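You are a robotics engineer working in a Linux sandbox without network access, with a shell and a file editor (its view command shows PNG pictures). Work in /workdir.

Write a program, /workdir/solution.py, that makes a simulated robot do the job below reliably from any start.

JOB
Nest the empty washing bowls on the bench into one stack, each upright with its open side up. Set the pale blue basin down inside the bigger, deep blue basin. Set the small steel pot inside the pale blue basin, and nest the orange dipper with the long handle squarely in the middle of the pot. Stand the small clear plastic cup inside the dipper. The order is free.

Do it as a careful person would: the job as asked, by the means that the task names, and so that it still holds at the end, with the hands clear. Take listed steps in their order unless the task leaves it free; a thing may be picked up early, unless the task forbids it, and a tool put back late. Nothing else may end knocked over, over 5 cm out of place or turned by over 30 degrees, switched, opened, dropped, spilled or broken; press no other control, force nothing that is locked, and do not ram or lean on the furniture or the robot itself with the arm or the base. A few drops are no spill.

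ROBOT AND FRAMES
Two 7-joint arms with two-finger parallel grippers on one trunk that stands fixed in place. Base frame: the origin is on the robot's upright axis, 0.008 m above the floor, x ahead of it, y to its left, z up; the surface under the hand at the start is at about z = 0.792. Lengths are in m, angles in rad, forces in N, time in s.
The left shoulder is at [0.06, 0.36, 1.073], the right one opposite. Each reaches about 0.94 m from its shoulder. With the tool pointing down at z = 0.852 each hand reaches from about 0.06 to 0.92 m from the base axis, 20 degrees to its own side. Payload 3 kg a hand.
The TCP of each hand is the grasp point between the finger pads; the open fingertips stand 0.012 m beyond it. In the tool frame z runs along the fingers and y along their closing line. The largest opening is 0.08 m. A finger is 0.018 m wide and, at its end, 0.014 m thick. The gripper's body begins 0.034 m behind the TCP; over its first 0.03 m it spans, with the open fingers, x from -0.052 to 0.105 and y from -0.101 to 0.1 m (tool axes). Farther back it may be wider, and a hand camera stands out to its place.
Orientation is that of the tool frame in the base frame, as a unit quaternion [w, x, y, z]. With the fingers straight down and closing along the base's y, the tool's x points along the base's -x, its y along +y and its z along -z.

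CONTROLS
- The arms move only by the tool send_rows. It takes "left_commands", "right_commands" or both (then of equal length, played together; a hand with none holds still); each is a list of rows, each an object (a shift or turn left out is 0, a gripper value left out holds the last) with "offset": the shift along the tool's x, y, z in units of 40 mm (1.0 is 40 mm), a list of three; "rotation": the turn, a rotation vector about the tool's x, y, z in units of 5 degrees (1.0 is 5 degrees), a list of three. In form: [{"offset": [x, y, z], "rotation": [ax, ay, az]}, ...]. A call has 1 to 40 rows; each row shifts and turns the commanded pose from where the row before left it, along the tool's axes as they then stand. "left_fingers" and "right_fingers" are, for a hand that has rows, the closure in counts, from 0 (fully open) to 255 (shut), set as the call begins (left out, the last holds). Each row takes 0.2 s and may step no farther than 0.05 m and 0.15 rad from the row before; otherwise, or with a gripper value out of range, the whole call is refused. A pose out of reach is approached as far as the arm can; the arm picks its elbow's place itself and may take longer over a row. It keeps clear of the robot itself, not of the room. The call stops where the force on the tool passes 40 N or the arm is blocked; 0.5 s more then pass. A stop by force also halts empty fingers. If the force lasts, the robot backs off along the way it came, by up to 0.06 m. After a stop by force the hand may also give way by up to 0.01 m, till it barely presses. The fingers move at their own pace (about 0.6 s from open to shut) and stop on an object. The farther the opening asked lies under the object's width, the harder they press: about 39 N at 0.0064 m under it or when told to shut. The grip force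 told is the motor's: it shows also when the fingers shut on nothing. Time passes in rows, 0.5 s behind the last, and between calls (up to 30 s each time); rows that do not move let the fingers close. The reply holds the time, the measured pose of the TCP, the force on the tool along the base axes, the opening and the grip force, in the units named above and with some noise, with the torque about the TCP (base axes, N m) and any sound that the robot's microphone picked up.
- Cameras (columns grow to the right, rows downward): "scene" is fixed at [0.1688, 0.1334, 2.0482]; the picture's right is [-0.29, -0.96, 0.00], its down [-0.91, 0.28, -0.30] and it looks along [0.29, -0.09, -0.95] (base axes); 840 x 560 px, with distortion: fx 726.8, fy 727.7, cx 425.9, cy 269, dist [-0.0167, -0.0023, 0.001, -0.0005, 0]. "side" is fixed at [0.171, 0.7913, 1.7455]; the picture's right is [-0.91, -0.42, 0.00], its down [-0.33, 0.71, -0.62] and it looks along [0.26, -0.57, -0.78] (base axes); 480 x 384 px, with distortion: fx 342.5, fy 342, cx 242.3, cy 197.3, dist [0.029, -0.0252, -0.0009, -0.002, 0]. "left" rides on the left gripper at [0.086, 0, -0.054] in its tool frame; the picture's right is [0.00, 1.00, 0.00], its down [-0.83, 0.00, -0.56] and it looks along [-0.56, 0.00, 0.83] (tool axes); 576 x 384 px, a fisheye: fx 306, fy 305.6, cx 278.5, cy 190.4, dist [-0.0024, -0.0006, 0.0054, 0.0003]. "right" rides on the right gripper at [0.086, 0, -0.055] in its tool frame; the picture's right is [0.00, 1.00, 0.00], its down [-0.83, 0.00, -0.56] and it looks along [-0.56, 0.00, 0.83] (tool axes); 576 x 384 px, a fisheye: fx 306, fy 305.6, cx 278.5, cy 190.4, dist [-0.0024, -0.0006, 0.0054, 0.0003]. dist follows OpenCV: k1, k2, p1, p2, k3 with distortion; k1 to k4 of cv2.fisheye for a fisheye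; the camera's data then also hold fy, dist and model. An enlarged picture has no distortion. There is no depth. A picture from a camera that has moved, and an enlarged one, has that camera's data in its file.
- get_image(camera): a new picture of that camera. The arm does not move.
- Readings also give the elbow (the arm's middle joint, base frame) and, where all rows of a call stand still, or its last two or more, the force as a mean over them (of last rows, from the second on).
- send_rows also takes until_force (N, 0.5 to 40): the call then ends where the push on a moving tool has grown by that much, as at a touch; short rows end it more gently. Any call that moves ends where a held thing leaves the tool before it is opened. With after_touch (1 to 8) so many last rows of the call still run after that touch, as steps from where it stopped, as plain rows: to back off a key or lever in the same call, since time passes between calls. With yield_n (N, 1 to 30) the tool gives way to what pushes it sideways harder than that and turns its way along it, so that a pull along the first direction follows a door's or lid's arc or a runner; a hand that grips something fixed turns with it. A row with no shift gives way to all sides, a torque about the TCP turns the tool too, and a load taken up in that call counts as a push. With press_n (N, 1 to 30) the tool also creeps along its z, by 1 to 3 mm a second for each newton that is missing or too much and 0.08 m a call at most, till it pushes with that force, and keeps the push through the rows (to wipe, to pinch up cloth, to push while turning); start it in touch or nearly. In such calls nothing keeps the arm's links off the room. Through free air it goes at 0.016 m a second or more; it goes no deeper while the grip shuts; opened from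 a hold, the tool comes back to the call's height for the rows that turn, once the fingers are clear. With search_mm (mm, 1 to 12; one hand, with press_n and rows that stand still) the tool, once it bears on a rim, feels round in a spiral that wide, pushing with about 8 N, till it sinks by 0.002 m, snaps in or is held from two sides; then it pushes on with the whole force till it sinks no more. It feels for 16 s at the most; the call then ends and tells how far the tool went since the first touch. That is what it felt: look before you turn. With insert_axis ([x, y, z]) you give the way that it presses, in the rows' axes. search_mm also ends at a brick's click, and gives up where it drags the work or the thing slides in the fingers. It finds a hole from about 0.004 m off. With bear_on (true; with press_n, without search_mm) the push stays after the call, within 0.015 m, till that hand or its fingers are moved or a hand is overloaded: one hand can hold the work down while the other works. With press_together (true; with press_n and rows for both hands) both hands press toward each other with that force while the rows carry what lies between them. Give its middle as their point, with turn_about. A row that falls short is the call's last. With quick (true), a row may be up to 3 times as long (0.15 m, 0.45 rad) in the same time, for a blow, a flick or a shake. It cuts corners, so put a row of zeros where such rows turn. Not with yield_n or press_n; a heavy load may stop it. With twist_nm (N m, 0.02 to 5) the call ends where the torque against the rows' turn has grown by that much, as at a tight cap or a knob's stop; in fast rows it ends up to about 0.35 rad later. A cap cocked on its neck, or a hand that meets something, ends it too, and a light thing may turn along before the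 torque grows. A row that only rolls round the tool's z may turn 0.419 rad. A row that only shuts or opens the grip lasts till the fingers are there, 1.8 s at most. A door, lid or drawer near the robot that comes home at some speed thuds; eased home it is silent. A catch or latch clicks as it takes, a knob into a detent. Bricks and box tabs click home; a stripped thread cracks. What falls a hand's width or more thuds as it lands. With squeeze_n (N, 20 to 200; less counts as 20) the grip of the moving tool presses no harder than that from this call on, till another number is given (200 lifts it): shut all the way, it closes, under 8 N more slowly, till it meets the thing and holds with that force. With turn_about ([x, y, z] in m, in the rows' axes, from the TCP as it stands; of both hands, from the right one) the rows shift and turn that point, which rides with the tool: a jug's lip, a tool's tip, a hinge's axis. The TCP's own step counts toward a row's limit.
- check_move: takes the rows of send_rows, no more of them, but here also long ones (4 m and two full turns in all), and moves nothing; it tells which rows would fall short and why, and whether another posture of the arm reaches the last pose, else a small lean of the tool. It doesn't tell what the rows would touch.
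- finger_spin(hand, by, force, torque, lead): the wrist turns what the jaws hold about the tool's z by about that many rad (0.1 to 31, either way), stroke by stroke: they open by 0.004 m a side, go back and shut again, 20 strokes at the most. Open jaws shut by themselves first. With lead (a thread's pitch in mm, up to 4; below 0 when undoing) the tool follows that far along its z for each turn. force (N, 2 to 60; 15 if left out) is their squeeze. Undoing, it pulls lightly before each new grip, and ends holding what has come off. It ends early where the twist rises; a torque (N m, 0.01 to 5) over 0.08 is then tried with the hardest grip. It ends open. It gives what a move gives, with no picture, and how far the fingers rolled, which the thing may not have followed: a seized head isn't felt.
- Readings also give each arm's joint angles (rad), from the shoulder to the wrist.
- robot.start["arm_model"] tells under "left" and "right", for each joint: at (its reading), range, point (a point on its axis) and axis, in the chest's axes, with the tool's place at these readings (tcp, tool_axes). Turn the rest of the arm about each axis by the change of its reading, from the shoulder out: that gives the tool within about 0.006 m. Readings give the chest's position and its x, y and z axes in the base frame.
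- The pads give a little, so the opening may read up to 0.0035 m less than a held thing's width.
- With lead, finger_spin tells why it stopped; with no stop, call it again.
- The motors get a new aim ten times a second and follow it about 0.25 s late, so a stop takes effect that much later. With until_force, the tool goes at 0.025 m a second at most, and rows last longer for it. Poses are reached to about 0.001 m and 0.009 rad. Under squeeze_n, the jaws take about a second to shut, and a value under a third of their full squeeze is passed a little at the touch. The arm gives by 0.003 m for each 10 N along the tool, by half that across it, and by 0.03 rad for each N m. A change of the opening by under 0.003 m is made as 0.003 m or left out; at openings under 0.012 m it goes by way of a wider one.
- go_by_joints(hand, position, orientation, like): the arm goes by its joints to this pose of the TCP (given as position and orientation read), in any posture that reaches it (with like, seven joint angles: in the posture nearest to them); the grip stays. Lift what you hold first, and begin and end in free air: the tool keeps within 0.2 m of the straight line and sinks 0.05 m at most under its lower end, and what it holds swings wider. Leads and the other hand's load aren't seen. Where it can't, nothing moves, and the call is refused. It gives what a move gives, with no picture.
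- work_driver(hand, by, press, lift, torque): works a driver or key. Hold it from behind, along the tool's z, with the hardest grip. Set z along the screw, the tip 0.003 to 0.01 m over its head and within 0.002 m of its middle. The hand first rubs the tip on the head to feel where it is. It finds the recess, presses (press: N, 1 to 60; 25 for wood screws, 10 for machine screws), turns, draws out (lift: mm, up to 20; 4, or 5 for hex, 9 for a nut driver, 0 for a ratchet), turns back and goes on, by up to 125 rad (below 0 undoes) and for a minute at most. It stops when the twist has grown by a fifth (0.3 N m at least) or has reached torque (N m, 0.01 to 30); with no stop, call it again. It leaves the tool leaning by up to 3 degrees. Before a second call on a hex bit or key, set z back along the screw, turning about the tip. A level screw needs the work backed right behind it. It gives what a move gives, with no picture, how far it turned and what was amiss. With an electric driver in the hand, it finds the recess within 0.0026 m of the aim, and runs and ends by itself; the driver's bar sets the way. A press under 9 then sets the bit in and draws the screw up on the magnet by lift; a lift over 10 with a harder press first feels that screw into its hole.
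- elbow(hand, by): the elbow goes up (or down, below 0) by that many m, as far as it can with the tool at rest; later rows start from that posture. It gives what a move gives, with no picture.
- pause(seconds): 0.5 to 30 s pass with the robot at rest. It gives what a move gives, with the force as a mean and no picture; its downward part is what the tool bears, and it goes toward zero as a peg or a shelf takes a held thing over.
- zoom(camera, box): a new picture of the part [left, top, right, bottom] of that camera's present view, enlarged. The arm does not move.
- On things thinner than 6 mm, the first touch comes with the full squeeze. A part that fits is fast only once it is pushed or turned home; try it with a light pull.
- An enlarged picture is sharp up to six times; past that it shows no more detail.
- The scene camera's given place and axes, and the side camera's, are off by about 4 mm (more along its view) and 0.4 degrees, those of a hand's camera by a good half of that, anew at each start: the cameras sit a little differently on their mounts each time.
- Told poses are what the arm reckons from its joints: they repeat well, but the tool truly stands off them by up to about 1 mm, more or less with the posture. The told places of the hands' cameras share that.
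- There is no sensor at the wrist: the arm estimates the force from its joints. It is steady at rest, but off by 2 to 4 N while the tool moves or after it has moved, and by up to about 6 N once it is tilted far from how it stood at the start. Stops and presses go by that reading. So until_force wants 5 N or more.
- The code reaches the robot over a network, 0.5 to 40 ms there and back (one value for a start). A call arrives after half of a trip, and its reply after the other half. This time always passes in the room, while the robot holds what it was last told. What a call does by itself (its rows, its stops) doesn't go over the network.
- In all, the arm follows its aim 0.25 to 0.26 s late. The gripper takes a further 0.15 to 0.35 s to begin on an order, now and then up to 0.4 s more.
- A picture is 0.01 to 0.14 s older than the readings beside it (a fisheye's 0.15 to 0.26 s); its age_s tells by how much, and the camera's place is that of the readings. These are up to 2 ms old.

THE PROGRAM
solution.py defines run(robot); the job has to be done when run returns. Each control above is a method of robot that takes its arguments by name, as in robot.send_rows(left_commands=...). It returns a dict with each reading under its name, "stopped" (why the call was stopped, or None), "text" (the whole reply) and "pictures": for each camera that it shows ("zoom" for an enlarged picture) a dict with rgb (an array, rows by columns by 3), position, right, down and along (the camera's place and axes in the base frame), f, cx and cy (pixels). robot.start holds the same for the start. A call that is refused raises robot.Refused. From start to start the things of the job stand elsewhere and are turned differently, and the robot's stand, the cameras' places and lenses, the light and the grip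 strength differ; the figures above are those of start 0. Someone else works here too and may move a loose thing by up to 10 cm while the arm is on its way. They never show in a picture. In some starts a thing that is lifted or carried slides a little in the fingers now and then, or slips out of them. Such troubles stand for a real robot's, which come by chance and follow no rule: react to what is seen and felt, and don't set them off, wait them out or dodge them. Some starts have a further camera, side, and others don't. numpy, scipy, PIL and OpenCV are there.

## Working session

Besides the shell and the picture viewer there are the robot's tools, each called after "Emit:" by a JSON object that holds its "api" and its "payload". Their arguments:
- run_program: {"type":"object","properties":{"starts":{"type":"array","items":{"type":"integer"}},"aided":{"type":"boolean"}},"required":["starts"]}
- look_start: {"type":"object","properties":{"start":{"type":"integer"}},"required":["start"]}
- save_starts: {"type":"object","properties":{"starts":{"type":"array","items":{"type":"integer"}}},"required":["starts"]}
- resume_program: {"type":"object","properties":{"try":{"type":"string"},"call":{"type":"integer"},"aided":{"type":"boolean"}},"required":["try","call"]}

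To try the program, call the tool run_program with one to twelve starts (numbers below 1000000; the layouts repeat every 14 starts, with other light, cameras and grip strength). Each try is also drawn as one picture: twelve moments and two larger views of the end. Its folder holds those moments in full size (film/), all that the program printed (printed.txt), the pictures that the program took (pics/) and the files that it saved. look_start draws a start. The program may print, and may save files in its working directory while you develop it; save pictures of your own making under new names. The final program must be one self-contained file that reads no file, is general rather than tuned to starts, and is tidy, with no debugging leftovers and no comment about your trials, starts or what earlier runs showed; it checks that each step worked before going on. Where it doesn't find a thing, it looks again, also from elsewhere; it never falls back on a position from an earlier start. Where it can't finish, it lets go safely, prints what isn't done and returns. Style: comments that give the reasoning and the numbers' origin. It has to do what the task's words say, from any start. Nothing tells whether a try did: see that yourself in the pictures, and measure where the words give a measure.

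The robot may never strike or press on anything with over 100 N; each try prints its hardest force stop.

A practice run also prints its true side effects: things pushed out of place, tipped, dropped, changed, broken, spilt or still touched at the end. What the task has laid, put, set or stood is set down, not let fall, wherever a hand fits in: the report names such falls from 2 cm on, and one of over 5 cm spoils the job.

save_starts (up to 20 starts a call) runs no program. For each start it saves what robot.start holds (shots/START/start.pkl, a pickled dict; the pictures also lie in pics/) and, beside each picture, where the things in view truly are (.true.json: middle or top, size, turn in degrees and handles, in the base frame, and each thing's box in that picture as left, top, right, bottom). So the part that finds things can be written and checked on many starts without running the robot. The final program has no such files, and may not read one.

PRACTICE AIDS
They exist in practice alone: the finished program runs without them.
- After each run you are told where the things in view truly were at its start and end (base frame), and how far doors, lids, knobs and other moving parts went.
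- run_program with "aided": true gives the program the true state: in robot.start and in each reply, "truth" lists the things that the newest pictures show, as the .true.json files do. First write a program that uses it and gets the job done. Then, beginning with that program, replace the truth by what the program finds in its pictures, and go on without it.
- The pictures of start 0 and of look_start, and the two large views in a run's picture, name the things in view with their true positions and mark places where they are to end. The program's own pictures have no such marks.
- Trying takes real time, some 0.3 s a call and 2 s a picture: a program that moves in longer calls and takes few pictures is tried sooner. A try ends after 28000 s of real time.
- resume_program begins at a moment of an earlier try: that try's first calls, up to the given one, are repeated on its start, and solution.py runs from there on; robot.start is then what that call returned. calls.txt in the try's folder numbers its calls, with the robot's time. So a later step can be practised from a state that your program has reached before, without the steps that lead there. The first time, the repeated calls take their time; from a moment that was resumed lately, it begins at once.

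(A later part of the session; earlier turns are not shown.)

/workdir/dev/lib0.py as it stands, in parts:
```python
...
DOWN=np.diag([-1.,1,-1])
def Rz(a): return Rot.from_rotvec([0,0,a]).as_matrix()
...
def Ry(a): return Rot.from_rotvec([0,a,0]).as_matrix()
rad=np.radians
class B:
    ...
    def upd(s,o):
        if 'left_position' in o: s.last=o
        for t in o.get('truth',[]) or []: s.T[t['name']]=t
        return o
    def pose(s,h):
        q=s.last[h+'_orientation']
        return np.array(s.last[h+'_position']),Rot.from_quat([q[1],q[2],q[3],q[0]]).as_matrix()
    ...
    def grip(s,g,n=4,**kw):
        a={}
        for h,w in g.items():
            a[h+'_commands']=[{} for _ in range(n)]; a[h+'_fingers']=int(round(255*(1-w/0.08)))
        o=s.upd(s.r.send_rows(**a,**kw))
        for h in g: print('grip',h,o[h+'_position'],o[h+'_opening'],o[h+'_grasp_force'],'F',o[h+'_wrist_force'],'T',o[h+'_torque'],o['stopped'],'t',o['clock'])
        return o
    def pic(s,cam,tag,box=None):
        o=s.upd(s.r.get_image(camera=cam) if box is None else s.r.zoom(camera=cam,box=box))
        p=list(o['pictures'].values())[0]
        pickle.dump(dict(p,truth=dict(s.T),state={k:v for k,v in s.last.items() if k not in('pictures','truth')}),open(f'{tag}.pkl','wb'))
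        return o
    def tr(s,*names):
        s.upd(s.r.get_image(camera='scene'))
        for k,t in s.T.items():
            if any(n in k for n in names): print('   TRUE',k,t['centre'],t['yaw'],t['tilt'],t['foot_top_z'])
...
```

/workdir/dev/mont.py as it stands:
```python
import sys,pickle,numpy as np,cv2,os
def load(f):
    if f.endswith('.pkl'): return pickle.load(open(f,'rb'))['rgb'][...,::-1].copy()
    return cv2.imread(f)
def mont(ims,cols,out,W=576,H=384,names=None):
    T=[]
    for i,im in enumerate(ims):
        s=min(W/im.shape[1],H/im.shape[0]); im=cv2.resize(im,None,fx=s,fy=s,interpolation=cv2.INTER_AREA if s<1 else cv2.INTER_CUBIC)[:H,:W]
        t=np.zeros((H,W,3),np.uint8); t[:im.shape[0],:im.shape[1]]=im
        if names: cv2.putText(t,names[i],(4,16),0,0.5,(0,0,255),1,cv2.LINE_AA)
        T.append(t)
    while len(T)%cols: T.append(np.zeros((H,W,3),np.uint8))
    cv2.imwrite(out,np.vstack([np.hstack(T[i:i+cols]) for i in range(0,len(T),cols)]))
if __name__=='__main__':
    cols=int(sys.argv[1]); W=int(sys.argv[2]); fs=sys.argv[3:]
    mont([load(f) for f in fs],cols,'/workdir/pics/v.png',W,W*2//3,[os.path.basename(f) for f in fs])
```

```bash
cd /workdir; python - <<'EOF'
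s=open('dev/lib0.py').read()
s=s.replace("s.n=0\n","s.n=0; s.cmd={h:s.pose(h) for h in('left','right')}\n")
s+='''
    def path(s,h,poses,step=0.04,astep=0.13,tag='',**kw):
        rows=[]; p0,R0=s.cmd[h]
        for p,R in poses:
            p=np.array(p,float)
            n=max(1,int(np.ceil(np.linalg.norm(p-p0)/step)),int(np.ceil(Rot.from_matrix(R0.T@R).magnitude()/astep)))
            rows+=s.rows(p0,R0,p,R,n); p0,R0=p,R
        for i in range(0,len(rows),40):
            o=s.upd(s.r.send_rows(**{h+'_commands':rows[i:i+40]},**kw))
            if o['stopped']: break
        s.cmd[h]=s.pose(h) if o['stopped'] else (p0,R0)
        p,R=s.pose(h)
        extra={k:v for k,v in o.items() if not k.startswith(('left','right','chest')) and k not in('text','truth','pictures','stopped','clock')}
        print(tag,h[0],np.round(p,3),'err',np.round((p-p0)*1000,1),round(np.degrees(Rot.from_matrix(R0.T@R).magnitude()),1),'F',o[h+'_wrist_force'],'T',o[h+'_torque'],'op',o[h+'_opening'],o[h+'_grasp_force'],o['stopped'] or '',extra or '','t',o['clock'])
        return o
def rim_tool(az,lean,flip):
    """tool y along +-outward; lean>0: body outward"""
    return Rz(az)@Ry(lean)@Rz(-np.pi/2 if not flip else np.pi/2)@DOWN
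'''
open('dev/lib0.py','w').write(s)
EOF
cat > dev/e3.py <<'EOF'
def run(robot):
    b=B(robot)
    z=[t for t in robot.start['truth'] if 'big' in t['name']][0]['foot_top_z'][0]
    Z=np.array([0,0,1.])
    b.path('right',[([0.35,-0.6,1.2],DOWN)])
    h='left'
    az=rad(155); u=Rz(az)[:,0]
    c=b.c('pale'); c[2]=z; R=rim_tool(az,rad(28),False); dep=0.016
    g=c+u*0.177+Z*.123+R[:,2]*dep
    b.path(h,[(g-R[:,2]*0.05+Z*0.15,R),(g-R[:,2]*0.05,R)],left_fingers=110)
    b.path(h,[(g,R)],step=0.02)
    b.grip({h:0},n=4); b.tr('pale')
    b.path(h,[(g+Z*0.21,R)],step=0.02); b.tr('pale'); b.pic(h,'pale_held')
    big=b.c('big'); big[2]=z
    az=rad(130); u=Rz(az)[:,0]
    def st(phi,lean,s,up=0):
        phi=rad(phi); R=rim_tool(az,rad(lean),False)
        return big+u*(-0.115-s+0.292*np.cos(phi)-0.123*np.sin(phi))+Z*(0.005+up+0.292*np.sin(phi)+0.123*np.cos(phi))+R[:,2]*dep,R
    b.path(h,[st(0,28,0,0.205)],step=0.03); b.tr('pale')
    b.path(h,[st(0,28,0,0.12),st(15,13,-0.014,0.01)],step=0.02); b.tr('basin')
    for k,(phi,lean,s) in enumerate([(14,12,-0.013),(11,5,-0.008),(8,-3,-0.002),(5,-12,0),(3,-19,0),(1,-27,0),(0,-31,0)]):
        b.path(h,[st(phi,lean,s)],step=0.006,astep=0.05,squeeze_n=20,tag=f'phi{phi}'); b.tr('basin')
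        if k in(0,3,6): b.pic(h,f'pale_set{k}')
    b.grip({h:0.045},n=4); b.tr('basin')
    p,R=b.cmd[h]
    b.path(h,[(p-R[:,2]*0.03+Z*0.02,R),(p+Z*0.15,R)]); b.tr('basin')
EOF
cat dev/lib0.py dev/e3.py > solution.py
```

```text
(no output)
```

Emit:
{"api": "run_program", "payload": {"starts": [0], "aided": true}}

```text
start 0: the program ran to its end; ended at 34 s after 33 calls; force stops 0; side effects: none; picture: runs/004_start0/film.png
truly, at the start (base frame, m): pale blue basin middle [0.619, -0.2, 0.857], turned -88.0 degrees; big blue basin middle [0.57, 0.268, 0.881], turned -88.0 degrees; steel pot middle [0.393, -0.059, 0.818], turned -88.0 degrees; orange water dipper middle [0.404, -0.342, 0.838], turned -88.0 degrees; clear dosing cup middle [0.375, 0.569, 0.827], turned 25.0 degrees; green spout cap middle [0.846, -0.321, 1.023], turned -98.0 degrees; washing-up liquid middle [0.846, -0.321, 0.904], turned -98.0 degrees; spray bottle trigger middle [0.946, -0.133, 1.017], turned to -0.0 degrees (shut 0.0, open 20.0)
truly, at the end (base frame, m): pale blue basin middle [0.57, 0.299, 0.861], turned -105.0 degrees; big blue basin middle [0.562, 0.278, 0.881], turned -87.0 degrees; steel pot middle [0.393, -0.059, 0.818], turned -88.0 degrees; orange water dipper middle [0.404, -0.342, 0.838], turned -88.0 degrees; clear dosing cup middle [0.375, 0.569, 0.827], turned 25.0 degrees; blue bench drawer middle [0.466, 0.512, 0.66], slid to 0.0 (shut 0.0, open 0.33); crumpled tissue middle [0.554, 0.723, 0.798], its own corners [[0.564, 0.67, 0.816], [0.548, 0.648, 0.792], [0.556, 0.797, 0.792], [0.563, 0.794, 0.818]], 29% lying open
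truly, parts that move: spray bottle trigger turns from 0 (shut) to 20 (open) degrees: -0 at the start, -0 to -0 on the way, -0 at the end; green bench drawer slides from 0 (shut) to 330 (open) mm: 0 at the start, 0 to 0 on the way, 0 at the end; blue bench drawer slides from 0 (shut) to 330 (open) mm: 0 at the start, 0 to 0 on the way, 0 at the end
.997, 1.145]
 l [0.477 0.38  0.987] err [0.9 0.7 1.3] 0.3 F [1.0, 2.3, -3.1] T [0.06, 0.2, 0.04] op 0.0032 38.7   t 19.9
   TRUE pale blue basin [0.584, 0.279, 0.906] -107.0 13 [0.785, 1.028]
   TRUE big blue basin [0.57, 0.268, 0.881] -88.0 0 [0.792, 0.97]
phi14 l [0.475 0.382 0.972] err [0.3 0.4 0.7] 0.3 F [1.0, 0.8, -1.2] T [0.13, 0.31, 0.04] op 0.0032 19.7   t 21.0
   TRUE pale blue basin [0.58, 0.282, 0.888] -107.0 15 [0.76, 1.015]
   TRUE big blue basin [0.57, 0.268, 0.881] -88.0 0 [0.792, 0.97]
phi11 l [0.472 0.388 0.961] err [1.2 1.  3.2] 2.2 F [1.6, 0.8, 3.3] T [-0.41, -0.29, -0.09] op 0.0052 21.2   t 22.7
   TRUE pale blue basin [0.578, 0.285, 0.883] -107.0 13 [0.763, 1.003]
   TRUE big blue basin [0.57, 0.268, 0.881] -88.0 0 [0.792, 0.97]
phi8 l [0.468 0.391 0.947] err [1.3 0.7 3.4] 2.6 F [1.0, 2.1, 4.2] T [-0.63, -0.62, 0.1] op 0.0101 22.0   t 24.4
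   TRUE pale blue basin [0.577, 0.287, 0.878] -107.0 10 [0.77, 0.987]
   TRUE big blue basin [0.57, 0.268, 0.881] -88.0 0 [0.792, 0.97]
phi5 l [0.464 0.397 0.932] err [1.8 0.  3.2] 2.8 F [0.9, 0.3, 5.5] T [-0.82, -0.57, 0.03] op 0.0171 22.0   t 25.8
   TRUE pale blue basin [0.574, 0.292, 0.874] -107.0 8 [0.776, 0.973]
   TRUE big blue basin [0.57, 0.268, 0.881] -88.0 0 [0.792, 0.97]
phi3 l [0.46  0.403 0.924] err [3.1 0.5 3.9] 3.4 F [1.0, -0.1, 6.2] T [-0.92, -1.05, 0.05] op 0.0232 21.1   t 27.5
   TRUE pale blue basin [0.571, 0.297, 0.872] -106.0 6 [0.779, 0.965]
   TRUE big blue basin [0.57, 0.268, 0.881] -88.0 0 [0.792, 0.97]
phi1 l [0.458 0.407 0.916] err [ 4.7 -0.3  5.5] 4.4 F [1.6, 0.3, 10.2] T [-1.25, -1.52, -0.21] op 0.0313 22.2   t 29.1
   TRUE pale blue basin [0.569, 0.301, 0.87] -106.0 5 [0.782, 0.959]
   TRUE big blue basin [0.569, 0.269, 0.881] -88.0 0 [0.792, 0.97]
phi0 l [0.457 0.409 0.914] err [ 6.4 -1.1  7.3] 4.6 F [1.3, -2.9, 15.6] T [-1.3, -1.75, -0.32] op 0.036 21.2   t 30.6
   TRUE pale blue basin [0.569, 0.302, 0.87] -106.0 5 [0.782, 0.958]
   TRUE big blue basin [0.568, 0.271, 0.881] -88.0 0 [0.792, 0.97]
grip left [0.452, 0.4103, 0.9077] 0.0449 0.0 F [0.6, -0.9, 0.5] T [0.23, -0.12, 0.13] None t 32.4
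   TRUE pale blue basin [0.566, 0.305, 0.867] -106.0 3 [0.788, 0.946]
   TRUE big blue basin [0.562, 0.278, 0.881] -87.0 0 [0.792, 0.97]
 l [0.451 0.41  1.058] err [0.5 0.1 1.4] 0.2 F [-1.0, 1.4, -2.2] T [0.1, -0.12, -0.01] op 0.0449 0.0   t 34.2
   TRUE pale blue basin [0.57, 0.299, 0.861] -105.0 0 [0.796, 0.927]
   TRUE big blue basin [0.562, 0.278, 0.881] -87.0 0 [0.792, 0.97]
```

```bash
cd /workdir; cat $(ls -d runs/* | tail -1)/printed.txt | cut -c1-170 | head -18; python dev/mont.py 2 500 $(ls -d runs/* | tail -1)/*.pkl
```

```text
 r [ 0.349 -0.6    1.2  ] err [-0.7 -0.2  0.1] 0.3 F [1.6, 1.2, -0.1] T [-0.08, 0.04, 0.05] op 0.08 0.0   t 2.6
 l [ 0.445 -0.118  0.944] err [ 0.5  0.3 -0.5] 0.4 F [0.8, 2.2, 1.8] T [-0.22, 0.11, -0.26] op 0.0461 0.1   t 7.3
 l [ 0.465 -0.128  0.901] err [0.  0.2 0.4] 0.4 F [-1.2, 3.3, 1.7] T [-0.25, -0.17, -0.27] op 0.0461 0.1   t 8.5
grip left [0.4658, -0.128, 0.9009] 0.0032 39.2 F [-0.7, 1.7, 2.0] T [-0.07, -0.16, -0.07] None t 10.6
   TRUE pale blue basin [0.619, -0.182, 0.861] -82.0 2 [0.786, 0.936]
 l [ 0.465 -0.128  1.112] err [-0.4  0.1  0.9] 0.5 F [2.5, 2.6, -2.4] T [-0.1, 0.54, -0.29] op 0.0032 39.1   t 13.5
   TRUE pale blue basin [0.619, -0.182, 1.07] -81.0 2 [0.998, 1.143]
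 l [0.461 0.399 1.112] err [0.3 0.8 1.1] 0.2 F [0.8, 0.1, -1.7] T [0.12, 0.11, -0.08] op 0.0032 38.9   t 17.7
   TRUE pale blue basin [0.578, 0.285, 1.071] -107.0 2 [0.997, 1.145]
 l [0.477 0.38  0.987] err [0.9 0.7 1.3] 0.3 F [1.0, 2.3, -3.1] T [0.06, 0.2, 0.04] op 0.0032 38.7   t 19.9
   TRUE pale blue basin [0.584, 0.279, 0.906] -107.0 13 [0.785, 1.028]
   TRUE big blue basin [0.57, 0.268, 0.881] -88.0 0 [0.792, 0.97]
phi14 l [0.475 0.382 0.972] err [0.3 0.4 0.7] 0.3 F [1.0, 0.8, -1.2] T [0.13, 0.31, 0.04] op 0.0032 19.7   t 21.0
   TRUE pale blue basin [0.58, 0.282, 0.888] -107.0 15 [0.76, 1.015]
   TRUE big blue basin [0.57, 0.268, 0.881] -88.0 0 [0.792, 0.97]
phi11 l [0.472 0.388 0.961] err [1.2 1.  3.2] 2.2 F [1.6, 0.8, 3.3] T [-0.41, -0.29, -0.09] op 0.0052 21.2   t 22.7
   TRUE pale blue basin [0.578, 0.285, 0.883] -107.0 13 [0.763, 1.003]
   TRUE big blue basin [0.57, 0.268, 0.881] -88.0 0 [0.792, 0.97]
```

```bash
cd /workdir; cat > dev/e4.py <<'EOF'
Z=np.array([0,0,1.])
def run(robot):
    b=B(robot)
    z=[t for t in robot.start['truth'] if 'big' in t['name']][0]['foot_top_z'][0]
    def T(n): return [t for k,t in b.T.items() if n in k][0]
    def foot(n):
        t=T(n); c=np.array(t['centre']); c[2]-=t['size'][2]/2
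        if n=='dipper': c-=0.055*Rz(rad(t['yaw']))[:,0]
        return c
    b.path('right',[([0.35,-0.6,1.2],DOWN)])
    def pick(h,n,az,lean,flip,r,zz,op,up,**kw):
        u=Rz(az)[:,0]; R=rim_tool(az,rad(lean),flip)
        g=foot(n)+u*r+Z*zz
        b.path(h,[([*(g-R[:,2]*0.05)[:2],z+0.28],R),(g-R[:,2]*0.05,R)],**{h+'_fingers':int(255*(1-op/0.08))})
        b.pic(h,n+'_hover'); g=foot(n)+u*r+Z*zz
        b.path(h,[(g-R[:,2]*0.05,R),(g,R)],step=0.02)
        b.grip({h:0},n=4,**kw); b.tr(n)
        b.path(h,[(g+Z*up,R)],step=0.02); b.pic(h,n+'_held'); b.tr(n)
        return R.T@(foot(n)-b.cmd[h][0])
    h='left'
    off=pick(h,'pale',rad(155),29,False,0.169,0.109,0.045,0.21,squeeze_n=200)
    oz=rim_tool(0,rad(29),False)@off; tw=np.arctan2(-oz[1],-oz[0]); print(oz,np.degrees(tw))
    az=rad(130); u=Rz(az+tw)[:,0]; big=foot('big')
    def st(phi,lean,s,up=0):
        phi=rad(phi); R=rim_tool(az,rad(lean),False)
        return big+u*(-0.115-s+0.284*np.cos(phi)-0.109*np.sin(phi))+Z*(0.004+up+0.284*np.sin(phi)+0.109*np.cos(phi)),R
    b.path(h,[st(0,29,0,0.205)],step=0.03); b.pic(h,'pale_over'); b.tr('pale'); big=foot('big')
    b.path(h,[st(0,29,0,0.12),st(15,14,-0.012,0.015)],step=0.02); b.tr('basin')
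    b.path(h,[st(15,14,-0.012,-0.015)],step=0.003,until_force=6); b.tr('basin')
    for k,(phi,lean,s) in enumerate([(8,-3,-0.002),(5,-11,0),(3,-17,0),(1,-25,0)]):
        b.path(h,[st(phi,lean,s)],step=0.006,astep=0.05,squeeze_n=20,tag=f'phi{phi}'); b.tr('basin')
    b.grip({h:0.042},n=4); b.tr('basin')
    p,R=b.cmd[h]
    b.path(h,[(p+Z*0.2,R)]); b.tr('basin')
    # pot, right hand
    b.path(h,[([0.35,0.6,1.2],DOWN)])
    h='right'
    off=pick(h,'pot',rad(-70),3,False,0.067,0.045,0.035,0.21,squeeze_n=200)
    hd=rad(-130); tgt=foot('pale')-0.032*Rz(hd)[:,0]+Z*0.004
    def place(h,n,R,tgt,off,op):
        g=tgt-R@off
        b.path(h,[([*g[:2],b.cmd[h][0][2]],R)],step=0.03); b.pic(h,n+'_over')
        b.path(h,[(g+Z*0.015,R)],step=0.02); b.pic(h,n+'_low'); b.tr(n)
        b.path(h,[(g-Z*0.015,R)],step=0.003,until_force=6); b.tr(n)
        b.grip({h:op},n=4); b.tr(n); print('target',tgt)
        p,R=b.cmd[h]; b.path(h,[(p+Z*0.04,R)],step=0.01); b.path(h,[(p+Z*0.2,R)]); b.pic(h,n+'_after'); b.tr(n,'pot')
    place(h,'pot',rim_tool(hd,rad(3),False),tgt,off,0.03)
    da=rad(30)
    off=pick(h,'dipper',rad(T('dipper')['yaw'])+da,8,False,0.0605,0.079,0.03,0.21)
    place(h,'dipper',rim_tool(hd+da,rad(8),False),foot('pot')+Z*0.004,off,0.025)
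    b.path(h,[([0.35,-0.5,1.2],DOWN)])
    h='left'
    off=pick(h,'cup',rad(90),0,False,0,0.058,0.08,0.21,squeeze_n=20)
    place(h,'cup',DOWN,foot('dipper')+Z*0.004,off,0.07)
EOF
sed -i "s/pick(h,'pot',rad(-70),3,False/pick(h,'pot',rad(-70),3,True/; s/rim_tool(hd,rad(3),False)/rim_tool(hd,rad(3),True)/; s/+da,8,False/+da,8,True/; s/rim_tool(hd+da,rad(8),False)/rim_tool(hd+da,rad(8),True)/" dev/e4.py
cat dev/lib0.py dev/e4.py > solution.py; cat >> solution.py <<'EOF'
_run=run
def run(robot):
    import contextlib
    with open('log.txt','w') as f, contextlib.redirect_stdout(f): _run(robot)
EOF
```

```text
(no output)
```

Emit:
{"api": "run_program", "payload": {"starts": [0], "aided": true}}

```text
start 0: the program ran to its end; ended at 110 s after 93 calls; force stops 0; side effects: dipper is still touched; picture: runs/005_start0/film.png
truly, at the start (base frame, m): pale blue basin middle [0.619, -0.2, 0.857], turned -88.0 degrees; big blue basin middle [0.57, 0.268, 0.881], turned -88.0 degrees; steel pot middle [0.393, -0.059, 0.818], turned -88.0 degrees; orange water dipper middle [0.404, -0.342, 0.838], turned -88.0 degrees; clear dosing cup middle [0.375, 0.569, 0.827], turned 25.0 degrees; green spout cap middle [0.846, -0.321, 1.023], turned -98.0 degrees; washing-up liquid middle [0.846, -0.321, 0.904], turned -98.0 degrees; spray bottle trigger middle [0.946, -0.133, 1.017], turned to -0.0 degrees (shut 0.0, open 20.0)
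truly, at the end (base frame, m): pale blue basin middle [0.566, 0.277, 0.861], turned -107.0 degrees; big blue basin middle [0.57, 0.268, 0.881], turned -88.0 degrees; steel pot middle [0.589, 0.305, 0.826], turned -143.0 degrees; orange water dipper middle [0.551, 0.266, 1.049], turned -132.0 degrees; clear dosing cup middle [0.589, 0.308, 1.042], turned 26.0 degrees
truly, parts that move: spray bottle trigger turns from 0 (shut) to 20 (open) degrees: -0 at the start, -0 to -0 on the way, -0 at the end; green bench drawer slides from 0 (shut) to 330 (open) mm: 0 at the start, 0 to 0 on the way, 0 at the end; blue bench drawer slides from 0 (shut) to 330 (open) mm: 0 at the start, 0 to 0 on the way, 0 at the end; yellow bench drawer slides from 0 (shut) to 330 (open) mm: 0 at the start, 0 to 0 on the way, 0 at the end
```

```bash
cd /workdir; cat $(ls -d runs/* | tail -1)/log.txt | cut -c1-260 | tail -n +14; python dev/mont.py 4 400 $(ls -d runs/* | tail -1)/*.pkl
```

```text
 l [0.469 0.37  0.96 ] err [0.3 0.5 0.5] 0.3 F [2.0, 1.2, -1.2] T [0.17, 0.36, -0.03] op 0.0032 39.0   t 22.6
   TRUE pale blue basin [0.575, 0.265, 0.882] -107.0 12 [0.767, 0.998]
   TRUE big blue basin [0.57, 0.268, 0.881] -88.0 0 [0.792, 0.97]
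phi8 l [0.463 0.376 0.946] err [1.7 0.4 2.4] 1.9 F [-0.2, 1.4, 5.9] T [-0.69, -0.49, 0.08] op 0.0107 20.1   t 24.3
   TRUE pale blue basin [0.571, 0.271, 0.878] -107.0 10 [0.772, 0.985]
   TRUE big blue basin [0.57, 0.268, 0.881] -88.0 0 [0.792, 0.97]
phi5 l [0.459 0.38  0.933] err [ 1.3 -0.   3.3] 2.4 F [0.1, 0.3, 5.9] T [-0.82, -0.71, -0.08] op 0.0168 19.7   t 26.1
   TRUE pale blue basin [0.569, 0.273, 0.874] -107.0 7 [0.777, 0.972]
   TRUE big blue basin [0.57, 0.268, 0.881] -88.0 0 [0.792, 0.97]
phi3 l [0.457 0.383 0.923] err [ 2.4 -0.1  3. ] 2.9 F [-0.3, 0.5, 4.1] T [-0.85, -0.99, -0.11] op 0.0223 20.3   t 27.8
   TRUE pale blue basin [0.567, 0.275, 0.872] -107.0 6 [0.782, 0.962]
   TRUE big blue basin [0.57, 0.268, 0.881] -88.0 0 [0.792, 0.97]
phi1 l [0.454 0.385 0.913] err [ 2.8 -0.7  3.5] 3.8 F [-2.9, 0.2, 6.0] T [-1.05, -1.58, -0.11] op 0.0304 22.4   t 29.5
   TRUE pale blue basin [0.566, 0.278, 0.869] -107.0 4 [0.784, 0.954]
   TRUE big blue basin [0.57, 0.268, 0.881] -88.0 0 [0.792, 0.97]
grip left [0.453, 0.3862, 0.9103] 0.0415 0.1 F [-2.7, -0.9, -1.7] T [0.13, -0.41, -0.07] None t 31.2
   TRUE pale blue basin [0.566, 0.278, 0.866] -107.0 3 [0.788, 0.945]
   TRUE big blue basin [0.57, 0.268, 0.881] -88.0 0 [0.792, 0.97]
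 l [0.452 0.385 1.11 ] err [ 0.1 -0.6  0.5] 0.3 F [-1.9, 1.1, -3.3] T [0.21, -0.11, -0.01] op 0.0415 0.1   t 32.8
   TRUE pale blue basin [0.566, 0.277, 0.861] -107.0 0 [0.796, 0.927]
   TRUE big blue basin [0.57, 0.268, 0.881] -88.0 0 [0.792, 0.97]
 l [0.35  0.599 1.201] err [ 0.1 -0.9  1.1] 0.4 F [0.0, 0.3, -1.6] T [-0.06, -0.06, 0.01] op 0.0415 0.1   t 34.8
 r [ 0.416 -0.124  0.888] err [-1.1  0.9  1. ] 0.2 F [0.9, 1.5, 2.3] T [-0.13, -0.05, 0.04] op 0.0354 0.0   t 38.9
 r [ 0.416 -0.121  0.838] err [-0.3  0.6  0.5] 0.2 F [0.7, 1.9, 0.8] T [0.01, -0.05, 0.12] op 0.0354 0.0   t 40.3
grip right [0.4156, -0.1212, 0.8375] 0.0049 39.0 F [0.4, 1.8, 1.1] T [0.24, -0.09, 0.22] None t 42.0
   TRUE steel pot [0.388, -0.063, 0.818] -83.0 0 [0.792, 0.844]
 r [ 0.415 -0.122  1.048] err [-0.5  0.5  0.8] 0.2 F [0.2, 1.4, -2.0] T [-0.28, -0.21, -0.08] op 0.0046 38.9   t 44.8
   TRUE steel pot [0.39, -0.067, 1.019] -83.0 8 [0.982, 1.057]
 r [0.551 0.251 1.047] err [-1.3 -0.2  0.1] 0.4 F [0.6, 0.8, -1.7] T [-0.18, -0.04, 0.13] op 0.0041 38.6   t 48.2
 r [0.551 0.252 0.87 ] err [-0.8  0.7  1.9] 0.7 F [-0.5, 0.3, 2.0] T [0.07, -0.25, 0.11] op 0.0041 38.7   t 50.5
   TRUE steel pot [0.586, 0.301, 0.835] -143.0 9 [0.796, 0.874]
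 r [0.552 0.253 0.852] err [-0.4  1.5 13.4] 1.0 F [0.6, 1.9, 0.1] T [-0.01, -0.29, 0.17] op 0.0049 39.5 stopped in row 10 (right hand): the force on the tool changed by as much as was asked; the commanded pose now lies on the row's line, as far along as the to
   TRUE steel pot [0.589, 0.306, 0.826] -143.0 0 [0.8, 0.853]
grip right [0.5515, 0.2525, 0.851] 0.0299 0.1 F [0.6, 0.5, 0.7] T [0.13, 0.12, 0.14] None t 54.8
   TRUE steel pot [0.589, 0.305, 0.826] -143.0 0 [0.8, 0.852]
target [0.5865692  0.30151342 0.7995    ]
 r [0.552 0.253 0.892] err [ 0.7 -0.3 -0.3] 1.1 F [0.5, 0.7, 0.0] T [-0.06, 0.01, -0.11] op 0.0299 0.1   t 56.4
 r [0.553 0.256 1.051] err [ 1.4  2.4 -0.8] 1.1 F [0.7, 1.0, 0.5] T [-0.11, -0.01, 0.12] op 0.0299 0.1   t 58.0
   TRUE steel pot [0.589, 0.305, 0.826] -143.0 0 [0.8, 0.852]
 r [ 0.437 -0.344  0.929] err [-0.7  0.5  8.3] 1.2 F [-0.3, 1.5, 0.6] T [0.04, -0.22, 0.08] op 0.0299 0.0   t 62.7
 r [ 0.434 -0.338  0.88 ] err [-0.6 -0.2  8.5] 1.2 F [-0.2, 1.0, 1.0] T [-0.1, -0.23, 0.02] op 0.0299 0.0   t 64.1
grip right [0.4336, -0.3386, 0.8799] 0.0038 39.0 F [-0.5, 1.5, 1.5] T [0.04, -0.1, 0.03] None t 66.0
   TRUE orange water dipper [0.403, -0.339, 0.838] -90.0 0 [0.792, 0.885]
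 r [ 0.435 -0.335  1.09 ] err [1.2 2.9 8.5] 1.1 F [-0.1, 0.8, 0.4] T [-0.05, -0.19, -0.04] op 0.0038 38.7   t 68.8
   TRUE orange water dipper [0.405, -0.336, 1.048] -90.0 2 [0.997, 1.099]
 r [0.574 0.246 1.078] err [ 1.9  2.6 -2.5] 1.3 F [0.8, 1.1, -0.5] T [-0.16, -0.03, 0.02] op 0.0038 39.0   t 73.7
 r [0.573 0.244 0.897] err [ 0.4  0.7 -1.2] 1.2 F [0.7, 1.1, -0.4] T [-0.17, -0.13, 0.13] op 0.0038 38.7   t 76.3
   TRUE orange water dipper [0.55, 0.263, 0.854] -132.0 3 [0.802, 0.907]
 r [0.573 0.244 0.892] err [ 0.6  0.9 24.3] 0.6 F [0.3, 0.6, 2.0] T [-0.02, -0.18, 0.05] op 0.0038 39.2 stopped in row 4 (right hand): the force on the tool changed by as much as was asked; the commanded pose now lies on the row's line, as far along as the too
   TRUE orange water dipper [0.55, 0.264, 0.851] -132.0 0 [0.803, 0.898]
grip right [0.5726, 0.2434, 0.8914] 0.0249 0.0 F [0.6, 1.2, 1.5] T [-0.11, -0.01, 0.12] None t 79.5
   TRUE orange water dipper [0.55, 0.264, 0.85] -132.0 0 [0.804, 0.896]
target [0.589 0.305 0.804]
 r [0.573 0.244 0.932] err [-0.2  0.7 -0.5] 0.5 F [1.1, -0.1, -0.4] T [0.04, 0.0, -0.16] op 0.0249 0.1   t 81.1
 r [0.573 0.246 1.092] err [ 0.2  2.  -0.4] 0.5 F [1.2, 1.2, -0.1] T [-0.01, -0.02, 0.13] op 0.0249 0.0   t 82.7
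   TRUE steel pot [0.589, 0.305, 0.826] -143.0 0 [0.8, 0.852]
   TRUE orange water dipper [0.55, 0.264, 0.85] -132.0 0 [0.804, 0.896]
 r [ 0.348 -0.497  1.206] err [-1.7  3.2  5.6] 0.5 F [0.8, 1.8, 0.6] T [-0.09, 0.07, 0.25] op 0.0249 0.0   t 87.6
 l [0.377 0.569 0.901] err [ 1.9 -0.1  1.1] 0.4 F [-1.4, 0.2, -0.6] T [-0.06, -0.28, -0.09] op 0.0795 0.0   t 90.0
 l [0.377 0.569 0.851] err [2.1 0.3 0.8] 0.4 F [-0.2, -0.5, 0.9] T [0.09, -0.11, 0.05] op 0.0795 0.0   t 91.3
grip left [0.3772, 0.5693, 0.8508] 0.0583 19.1 F [-0.2, -0.4, 0.7] T [0.07, -0.12, 0.05] None t 93.7
   TRUE clear dosing cup [0.375, 0.569, 0.827] 26.0 0 [0.792, 0.862]
 l [0.376 0.569 1.061] err [1.3 0.  0.9] 0.3 F [-0.6, 0.7, -1.0] T [0.05, -0.1, -0.1] op 0.0583 19.0   t 96.4
   TRUE clear dosing cup [0.374, 0.569, 1.037] 26.0 0 [1.002, 1.072]
 l [0.589 0.306 1.062] err [1.4 1.3 1.9] 0.4 F [-1.3, -0.3, -1.7] T [-0.02, -0.1, 0.0] op 0.0583 19.1   t 100.2
 l [0.591 0.306 0.882] err [2.8 0.7 1. ] 0.4 F [-1.9, 0.2, 0.2] T [-0.02, -0.33, 0.06] op 0.0583 18.4   t 103.3
   TRUE clear dosing cup [0.588, 0.306, 0.858] 26.0 0 [0.823, 0.893]
 l [0.591 0.306 0.867] err [ 3.2  0.8 15.7] 0.4 F [0.3, 0.3, 1.0] T [-0.01, 0.04, 0.2] op 0.0583 18.9 stopped in row 8 (left hand): the force on the tool changed by as much as was asked; the commanded pose now lies on the row's line, as far along as the tool g
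   TRUE clear dosing cup [0.588, 0.306, 0.843] 26.0 0 [0.808, 0.878]
grip left [0.591, 0.3057, 0.8667] 0.0673 0.1 F [0.0, 0.2, 0.4] T [0.03, 0.05, 0.21] None t 107.4
   TRUE clear dosing cup [0.589, 0.308, 0.843] 26.0 0 [0.808, 0.878]
target [0.58680218 0.30487297 0.808     ]
 l [0.59  0.306 0.906] err [-0.6  0.  -0.2] 0.2 F [0.1, 0.3, -3.6] T [-0.08, -0.07, -0.02] op 0.0673 0.0   t 108.9
 l [0.59  0.306 1.066] err [-1.  -0.2 -1. ] 0.2 F [-1.8, -0.5, -2.4] T [0.09, -0.23, 0.14] op 0.067 0.0   t 110.3
   TRUE steel pot [0.589, 0.305, 0.826] -143.0 0 [0.8, 0.852]
   TRUE clear dosing cup [0.589, 0.308, 1.042] 26.0 0 [1.007, 1.077]
```

View /workdir/pics/v.png

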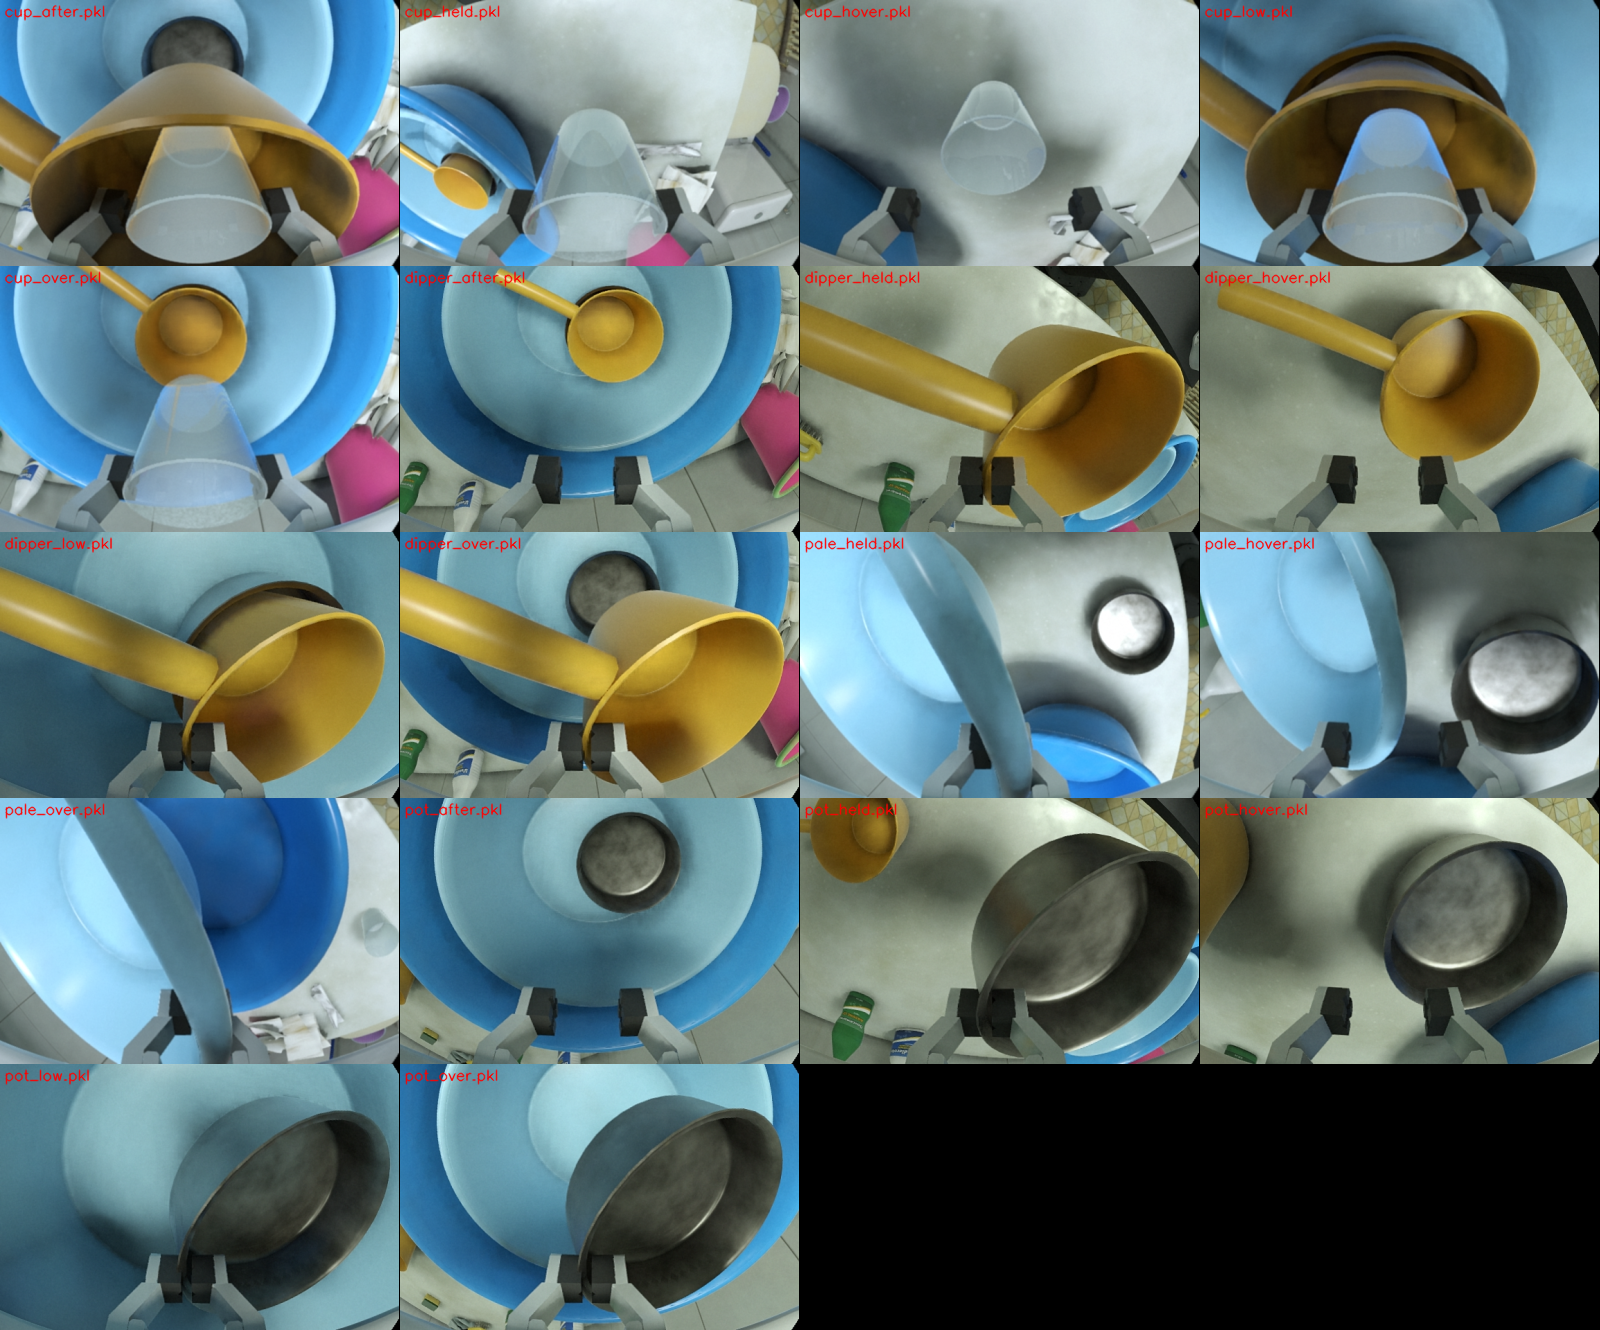

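```bash
cd /workdir; python - <<'EOF'
s=open('dev/lib0.py').read()
s=s.replace("rows=[]; p0,R0=s.cmd[h]","rows=[]; p0,R0=s.cmd[h] if tag else s.pose(h)")
s=s.replace("        s.upd(s.r.get_image(camera='scene'))\n","")
s=s.replace("o['stopped'] or '',extra","(o['stopped'] or '')[:400],extra")
open('dev/lib0.py','w').write(s)
s=open('dev/e4.py').read()
s=s.replace("b.pic(h,n+'_over')","b.tr(n)").replace("b.pic(h,n+'_low'); ","").replace("b.pic(h,'pale_over'); ","")
s=s.replace("0,0.058,0.08,0.21","0,0.068,0.08,0.21").replace("off,0.07)","off,0.067)")
s=s.replace("rad(-70),3,","rad(-70),9,").replace("rim_tool(hd,rad(3)","rim_tool(hd,rad(6)")
s=s.replace("hd=rad(-130);","hd=np.arctan2(-0.36-big[1],0.06-big[0]);")
open('dev/e4.py','w').write(s)
EOF
cat > dev/quiet.py <<'EOF'
_run=run
def run(robot):
    import contextlib
    with open('log.txt','w') as f, contextlib.redirect_stdout(f): _run(robot)
EOF
cat dev/lib0.py dev/e4.py dev/quiet.py > solution.py
```

```text
(no output)
```

Emit:
{"api": "run_program", "payload": {"starts": [2,4,5,6,7,8,9,12], "aided": true}}

```text
start 2: the program ran to its end; ended at 108 s after 57 calls; force stops 0; side effects: none; picture: runs/006_start2/film.png
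truly, at the start (base frame, m): pale blue basin middle [0.646, -0.243, 0.862], turned -85.0 degrees; big blue basin middle [0.573, 0.222, 0.885], turned -85.0 degrees; steel pot middle [0.413, -0.114, 0.822], turned -85.0 degrees; orange water dipper middle [0.44, -0.397, 0.842], turned -85.0 degrees; clear dosing cup middle [0.471, 0.654, 0.831], turned 90.0 degrees; toilet roll middle [0.916, 0.201, 1.504], turned -96.0 degrees; green spout cap middle [0.88, -0.352, 1.027], turned -95.0 degrees; conditioner bottle middle [0.869, 0.337, 1.554], turned -86.0 degrees; toilet roll middle [0.927, 0.07, 1.504], turned -85.0 degrees
truly, at the end (base frame, m): pale blue basin middle [0.568, 0.231, 0.866], turned -106.0 degrees; big blue basin middle [0.573, 0.222, 0.885], turned -85.0 degrees; steel pot middle [0.593, 0.257, 0.83], turned -144.0 degrees; orange water dipper middle [0.554, 0.221, 0.854], turned -140.0 degrees; clear dosing cup middle [0.598, 0.257, 0.847], turned 89.0 degrees
truly, parts that move: green bench drawer slides from 0 (shut) to 330 (open) mm: 0 at the start, 0 to 0 on the way, 0 at the end; yellow bench drawer slides from 0 (shut) to 330 (open) mm: 0 at the start, 0 to 0 on the way, 0 at the end

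start 4: the program ran to its end; ended at 116 s after 57 calls; force stops 0; side effects: none; picture: runs/006_start4/film.png
truly, at the start (base frame, m): pale blue basin middle [0.597, -0.215, 0.858], turned -94.0 degrees; big blue basin middle [0.597, 0.256, 0.881], turned -94.0 degrees; steel pot middle [0.387, -0.051, 0.818], turned -94.0 degrees; orange water dipper middle [0.368, -0.543, 0.839], turned -136.0 degrees; clear dosing cup middle [0.489, 0.722, 0.828], turned 30.0 degrees
truly, at the end (base frame, m): pale blue basin middle [0.589, 0.265, 0.862], turned -118.0 degrees; big blue basin middle [0.597, 0.256, 0.881], turned -94.0 degrees; steel pot middle [0.611, 0.292, 0.826], turned -152.0 degrees; orange water dipper middle [0.572, 0.252, 0.851], turned -134.0 degrees; clear dosing cup middle [0.61, 0.291, 0.844], turned 30.0 degrees; crumpled tissue middle [0.624, 0.632, 0.799], its own corners [[0.628, 0.579, 0.817], [0.61, 0.558, 0.793], [0.634, 0.705, 0.793], [0.64, 0.702, 0.819]], 29% lying open; blue bench drawer middle [0.514, 0.431, 0.661], slid to 0.0 (shut 0.0, open 0.33)
truly, parts that move: green bench drawer slides from 0 (shut) to 330 (open) mm: 0 at the start, 0 to 0 on the way, 0 at the end; blue bench drawer slides from 0 (shut) to 330 (open) mm: 0 at the start, 0 to 0 on the way, 0 at the end

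start 5: the program ran to its end; ended at 110 s after 57 calls; force stops 2, the hardest at 68 N; side effects: none; picture: runs/006_start5/film.png
truly, at the start (base frame, m): pale blue basin middle [0.593, -0.322, 0.874], turned -96.0 degrees; big blue basin middle [0.615, 0.148, 0.897], turned -96.0 degrees; steel pot middle [0.391, -0.149, 0.834], turned -96.0 degrees; orange water dipper middle [0.359, -0.43, 0.854], turned -96.0 degrees; clear dosing cup middle [0.558, 0.479, 0.843], turned -52.0 degrees
truly, at the end (base frame, m): pale blue basin middle [0.606, 0.159, 0.878], turned -130.0 degrees; big blue basin middle [0.614, 0.148, 0.897], turned -97.0 degrees; steel pot middle [0.631, 0.183, 0.842], turned -166.0 degrees; orange water dipper middle [0.588, 0.148, 0.866], turned -143.0 degrees; clear dosing cup middle [0.558, 0.479, 0.843], turned -52.0 degrees; cream cleaner middle [0.928, 0.201, 1.575], turned -94.0 degrees; conditioner bottle middle [0.914, 0.074, 1.57], turned -98.0 degrees; cream cleaner middle [0.939, 0.3, 1.575], turned -101.0 degrees

start 6: the program ran to its end; ended at 110 s after 57 calls; force stops 0; side effects: none; picture: runs/006_start6/film.png
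truly, at the start (base frame, m): pale blue basin middle [0.619, -0.177, 0.872], turned -86.0 degrees; big blue basin middle [0.556, 0.29, 0.895], turned -86.0 degrees; steel pot middle [0.389, -0.043, 0.832], turned -86.0 degrees; orange water dipper middle [0.409, -0.325, 0.852], turned -86.0 degrees; clear dosing cup middle [0.427, 0.758, 0.841], turned -58.0 degrees; green spout cap middle [0.85, -0.291, 1.037], turned -96.0 degrees; cream cleaner middle [0.856, 0.383, 1.565], turned -83.0 degrees; conditioner bottle middle [0.865, 0.256, 1.56], turned -88.0 degrees; cream cleaner middle [0.848, 0.483, 1.565], turned -91.0 degrees
truly, at the end (base frame, m): pale blue basin middle [0.549, 0.301, 0.876], turned -107.0 degrees; big blue basin middle [0.556, 0.29, 0.895], turned -86.0 degrees; steel pot middle [0.573, 0.328, 0.84], turned -141.0 degrees; orange water dipper middle [0.537, 0.287, 0.864], turned -132.0 degrees; clear dosing cup middle [0.573, 0.328, 0.857], turned -58.0 degrees
truly, parts that move: green bench drawer slides from 0 (shut) to 330 (open) mm: 0 at the start, 0 to 0 on the way, 0 at the end; yellow bench drawer slides from 0 (shut) to 330 (open) mm: 0 at the start, 0 to 0 on the way, 0 at the end

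start 7: the program ran to its end; ended at 105 s after 57 calls; force stops 1, the hardest at 40 N; side effects: none; picture: runs/006_start7/film.png
truly, at the start (base frame, m): pale blue basin middle [0.64, -0.316, 0.868], turned -87.0 degrees; big blue basin middle [0.588, 0.152, 0.891], turned -87.0 degrees; steel pot middle [0.413, -0.177, 0.828], turned -87.0 degrees; orange water dipper middle [0.426, -0.46, 0.848], turned -87.0 degrees; clear dosing cup middle [0.532, 0.498, 0.837], turned 132.0 degrees
truly, at the end (base frame, m): pale blue basin middle [0.565, 0.149, 0.871], turned -101.0 degrees; big blue basin middle [0.587, 0.15, 0.891], turned -87.0 degrees; steel pot middle [0.408, -0.263, 0.828], turned -89.0 degrees; orange water dipper middle [0.378, -0.302, 0.852], turned -126.0 degrees; clear dosing cup middle [0.41, -0.256, 0.845], turned 131.0 degrees

start 8: the program ran to its end; ended at 102 s after 57 calls; force stops 0; side effects: steel pot was dropped, not set down; steel pot was let fall 16 cm into its place; picture: runs/006_start8/film.png
truly, at the start (base frame, m): pale blue basin middle [0.61, -0.215, 0.862], turned -88.0 degrees; big blue basin middle [0.567, 0.254, 0.885], turned -88.0 degrees; steel pot middle [0.386, -0.072, 0.823], turned -88.0 degrees; orange water dipper middle [0.394, -0.355, 0.843], turned -88.0 degrees; clear dosing cup middle [0.49, 0.669, 0.832], turned 25.0 degrees
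truly, at the end (base frame, m): pale blue basin middle [0.561, 0.26, 0.866], turned -107.0 degrees; big blue basin middle [0.567, 0.254, 0.885], turned -88.0 degrees; steel pot middle [0.429, -0.193, 0.823], turned -137.0 degrees; orange water dipper middle [0.39, -0.234, 0.847], turned -136.0 degrees; clear dosing cup middle [0.426, -0.191, 0.84], turned 26.0 degrees; green bench drawer middle [0.481, -0.063, 0.665], slid to 0.0 (shut 0.0, open 0.33); green spout cap middle [0.835, -0.339, 1.028], turned -98.0 degrees
truly, parts that move: green bench drawer slides from 0 (shut) to 330 (open) mm: 0 at the start, 0 to 0 on the way, 0 at the end; blue bench drawer slides from 0 (shut) to 330 (open) mm: 0 at the start, 0 to 0 on the way, 0 at the end; yellow bench drawer slides from 0 (shut) to 330 (open) mm: 0 at the start, 0 to 0 on the way, 0 at the end

start 9: the program ran to its end; ended at 108 s after 57 calls; force stops 1, the hardest at 50 N; side effects: big basin was pushed out of place; steel pot was dropped, not set down; steel pot was let fall 14 cm into its place; picture: runs/006_start9/film.png
truly, at the start (base frame, m): pale blue basin middle [0.609, -0.208, 0.865], turned -91.0 degrees; big blue basin middle [0.587, 0.262, 0.888], turned -91.0 degrees; steel pot middle [0.333, -0.068, 0.825], turned -1.0 degrees; orange water dipper middle [0.387, -0.338, 0.845], turned -91.0 degrees; clear dosing cup middle [0.426, 0.679, 0.834], turned -127.0 degrees; green spout cap middle [0.829, -0.342, 1.03], turned -101.0 degrees; conditioner bottle middle [0.891, 0.189, 1.559], turned -92.0 degrees
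truly, at the end (base frame, m): pale blue basin middle [0.611, 0.313, 0.868], turned -108.0 degrees; big blue basin middle [0.628, 0.319, 0.888], turned -87.0 degrees; steel pot middle [0.445, -0.008, 0.825], turned 27.0 degrees; orange water dipper middle [0.406, -0.048, 0.849], turned -135.0 degrees; clear dosing cup middle [0.445, -0.008, 0.842], turned -127.0 degrees; green bench drawer middle [0.487, -0.068, 0.668], slid to 0.0 (shut 0.0, open 0.33)
truly, parts that move: green bench drawer slides from 0 (shut) to 330 (open) mm: 0 at the start, 0 to 0 on the way, 0 at the end

start 12: the program ran to its end; ended at 109 s after 57 calls; force stops 1, the hardest at 60 N; side effects: none; picture: runs/006_start12/film.png
truly, at the start (base frame, m): pale blue basin middle [0.613, -0.168, 0.872], turned -89.0 degrees; big blue basin middle [0.578, 0.302, 0.895], turned -89.0 degrees; steel pot middle [0.391, -0.021, 0.832], turned -89.0 degrees; orange water dipper middle [0.394, -0.304, 0.852], turned -89.0 degrees; clear dosing cup middle [0.473, 0.616, 0.841], turned 61.0 degrees; green spout cap middle [0.836, -0.296, 1.037], turned -99.0 degrees; washing-up liquid middle [0.836, -0.296, 0.918], turned -99.0 degrees; conditioner bottle middle [0.884, 0.231, 1.558], turned -91.0 degrees
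truly, at the end (base frame, m): pale blue basin middle [0.57, 0.306, 0.876], turned -107.0 degrees; big blue basin middle [0.579, 0.299, 0.895], turned -89.0 degrees; steel pot middle [0.59, 0.335, 0.84], turned -142.0 degrees; orange water dipper middle [0.555, 0.292, 0.864], turned -129.0 degrees; clear dosing cup middle [0.473, 0.616, 0.841], turned 61.0 degrees; cream cleaner middle [0.882, 0.358, 1.574], turned -87.0 degrees; conditioner bottle middle [0.884, 0.231, 1.558], turned -91.0 degrees; cream cleaner middle [0.881, 0.458, 1.574], turned -94.0 degrees
```

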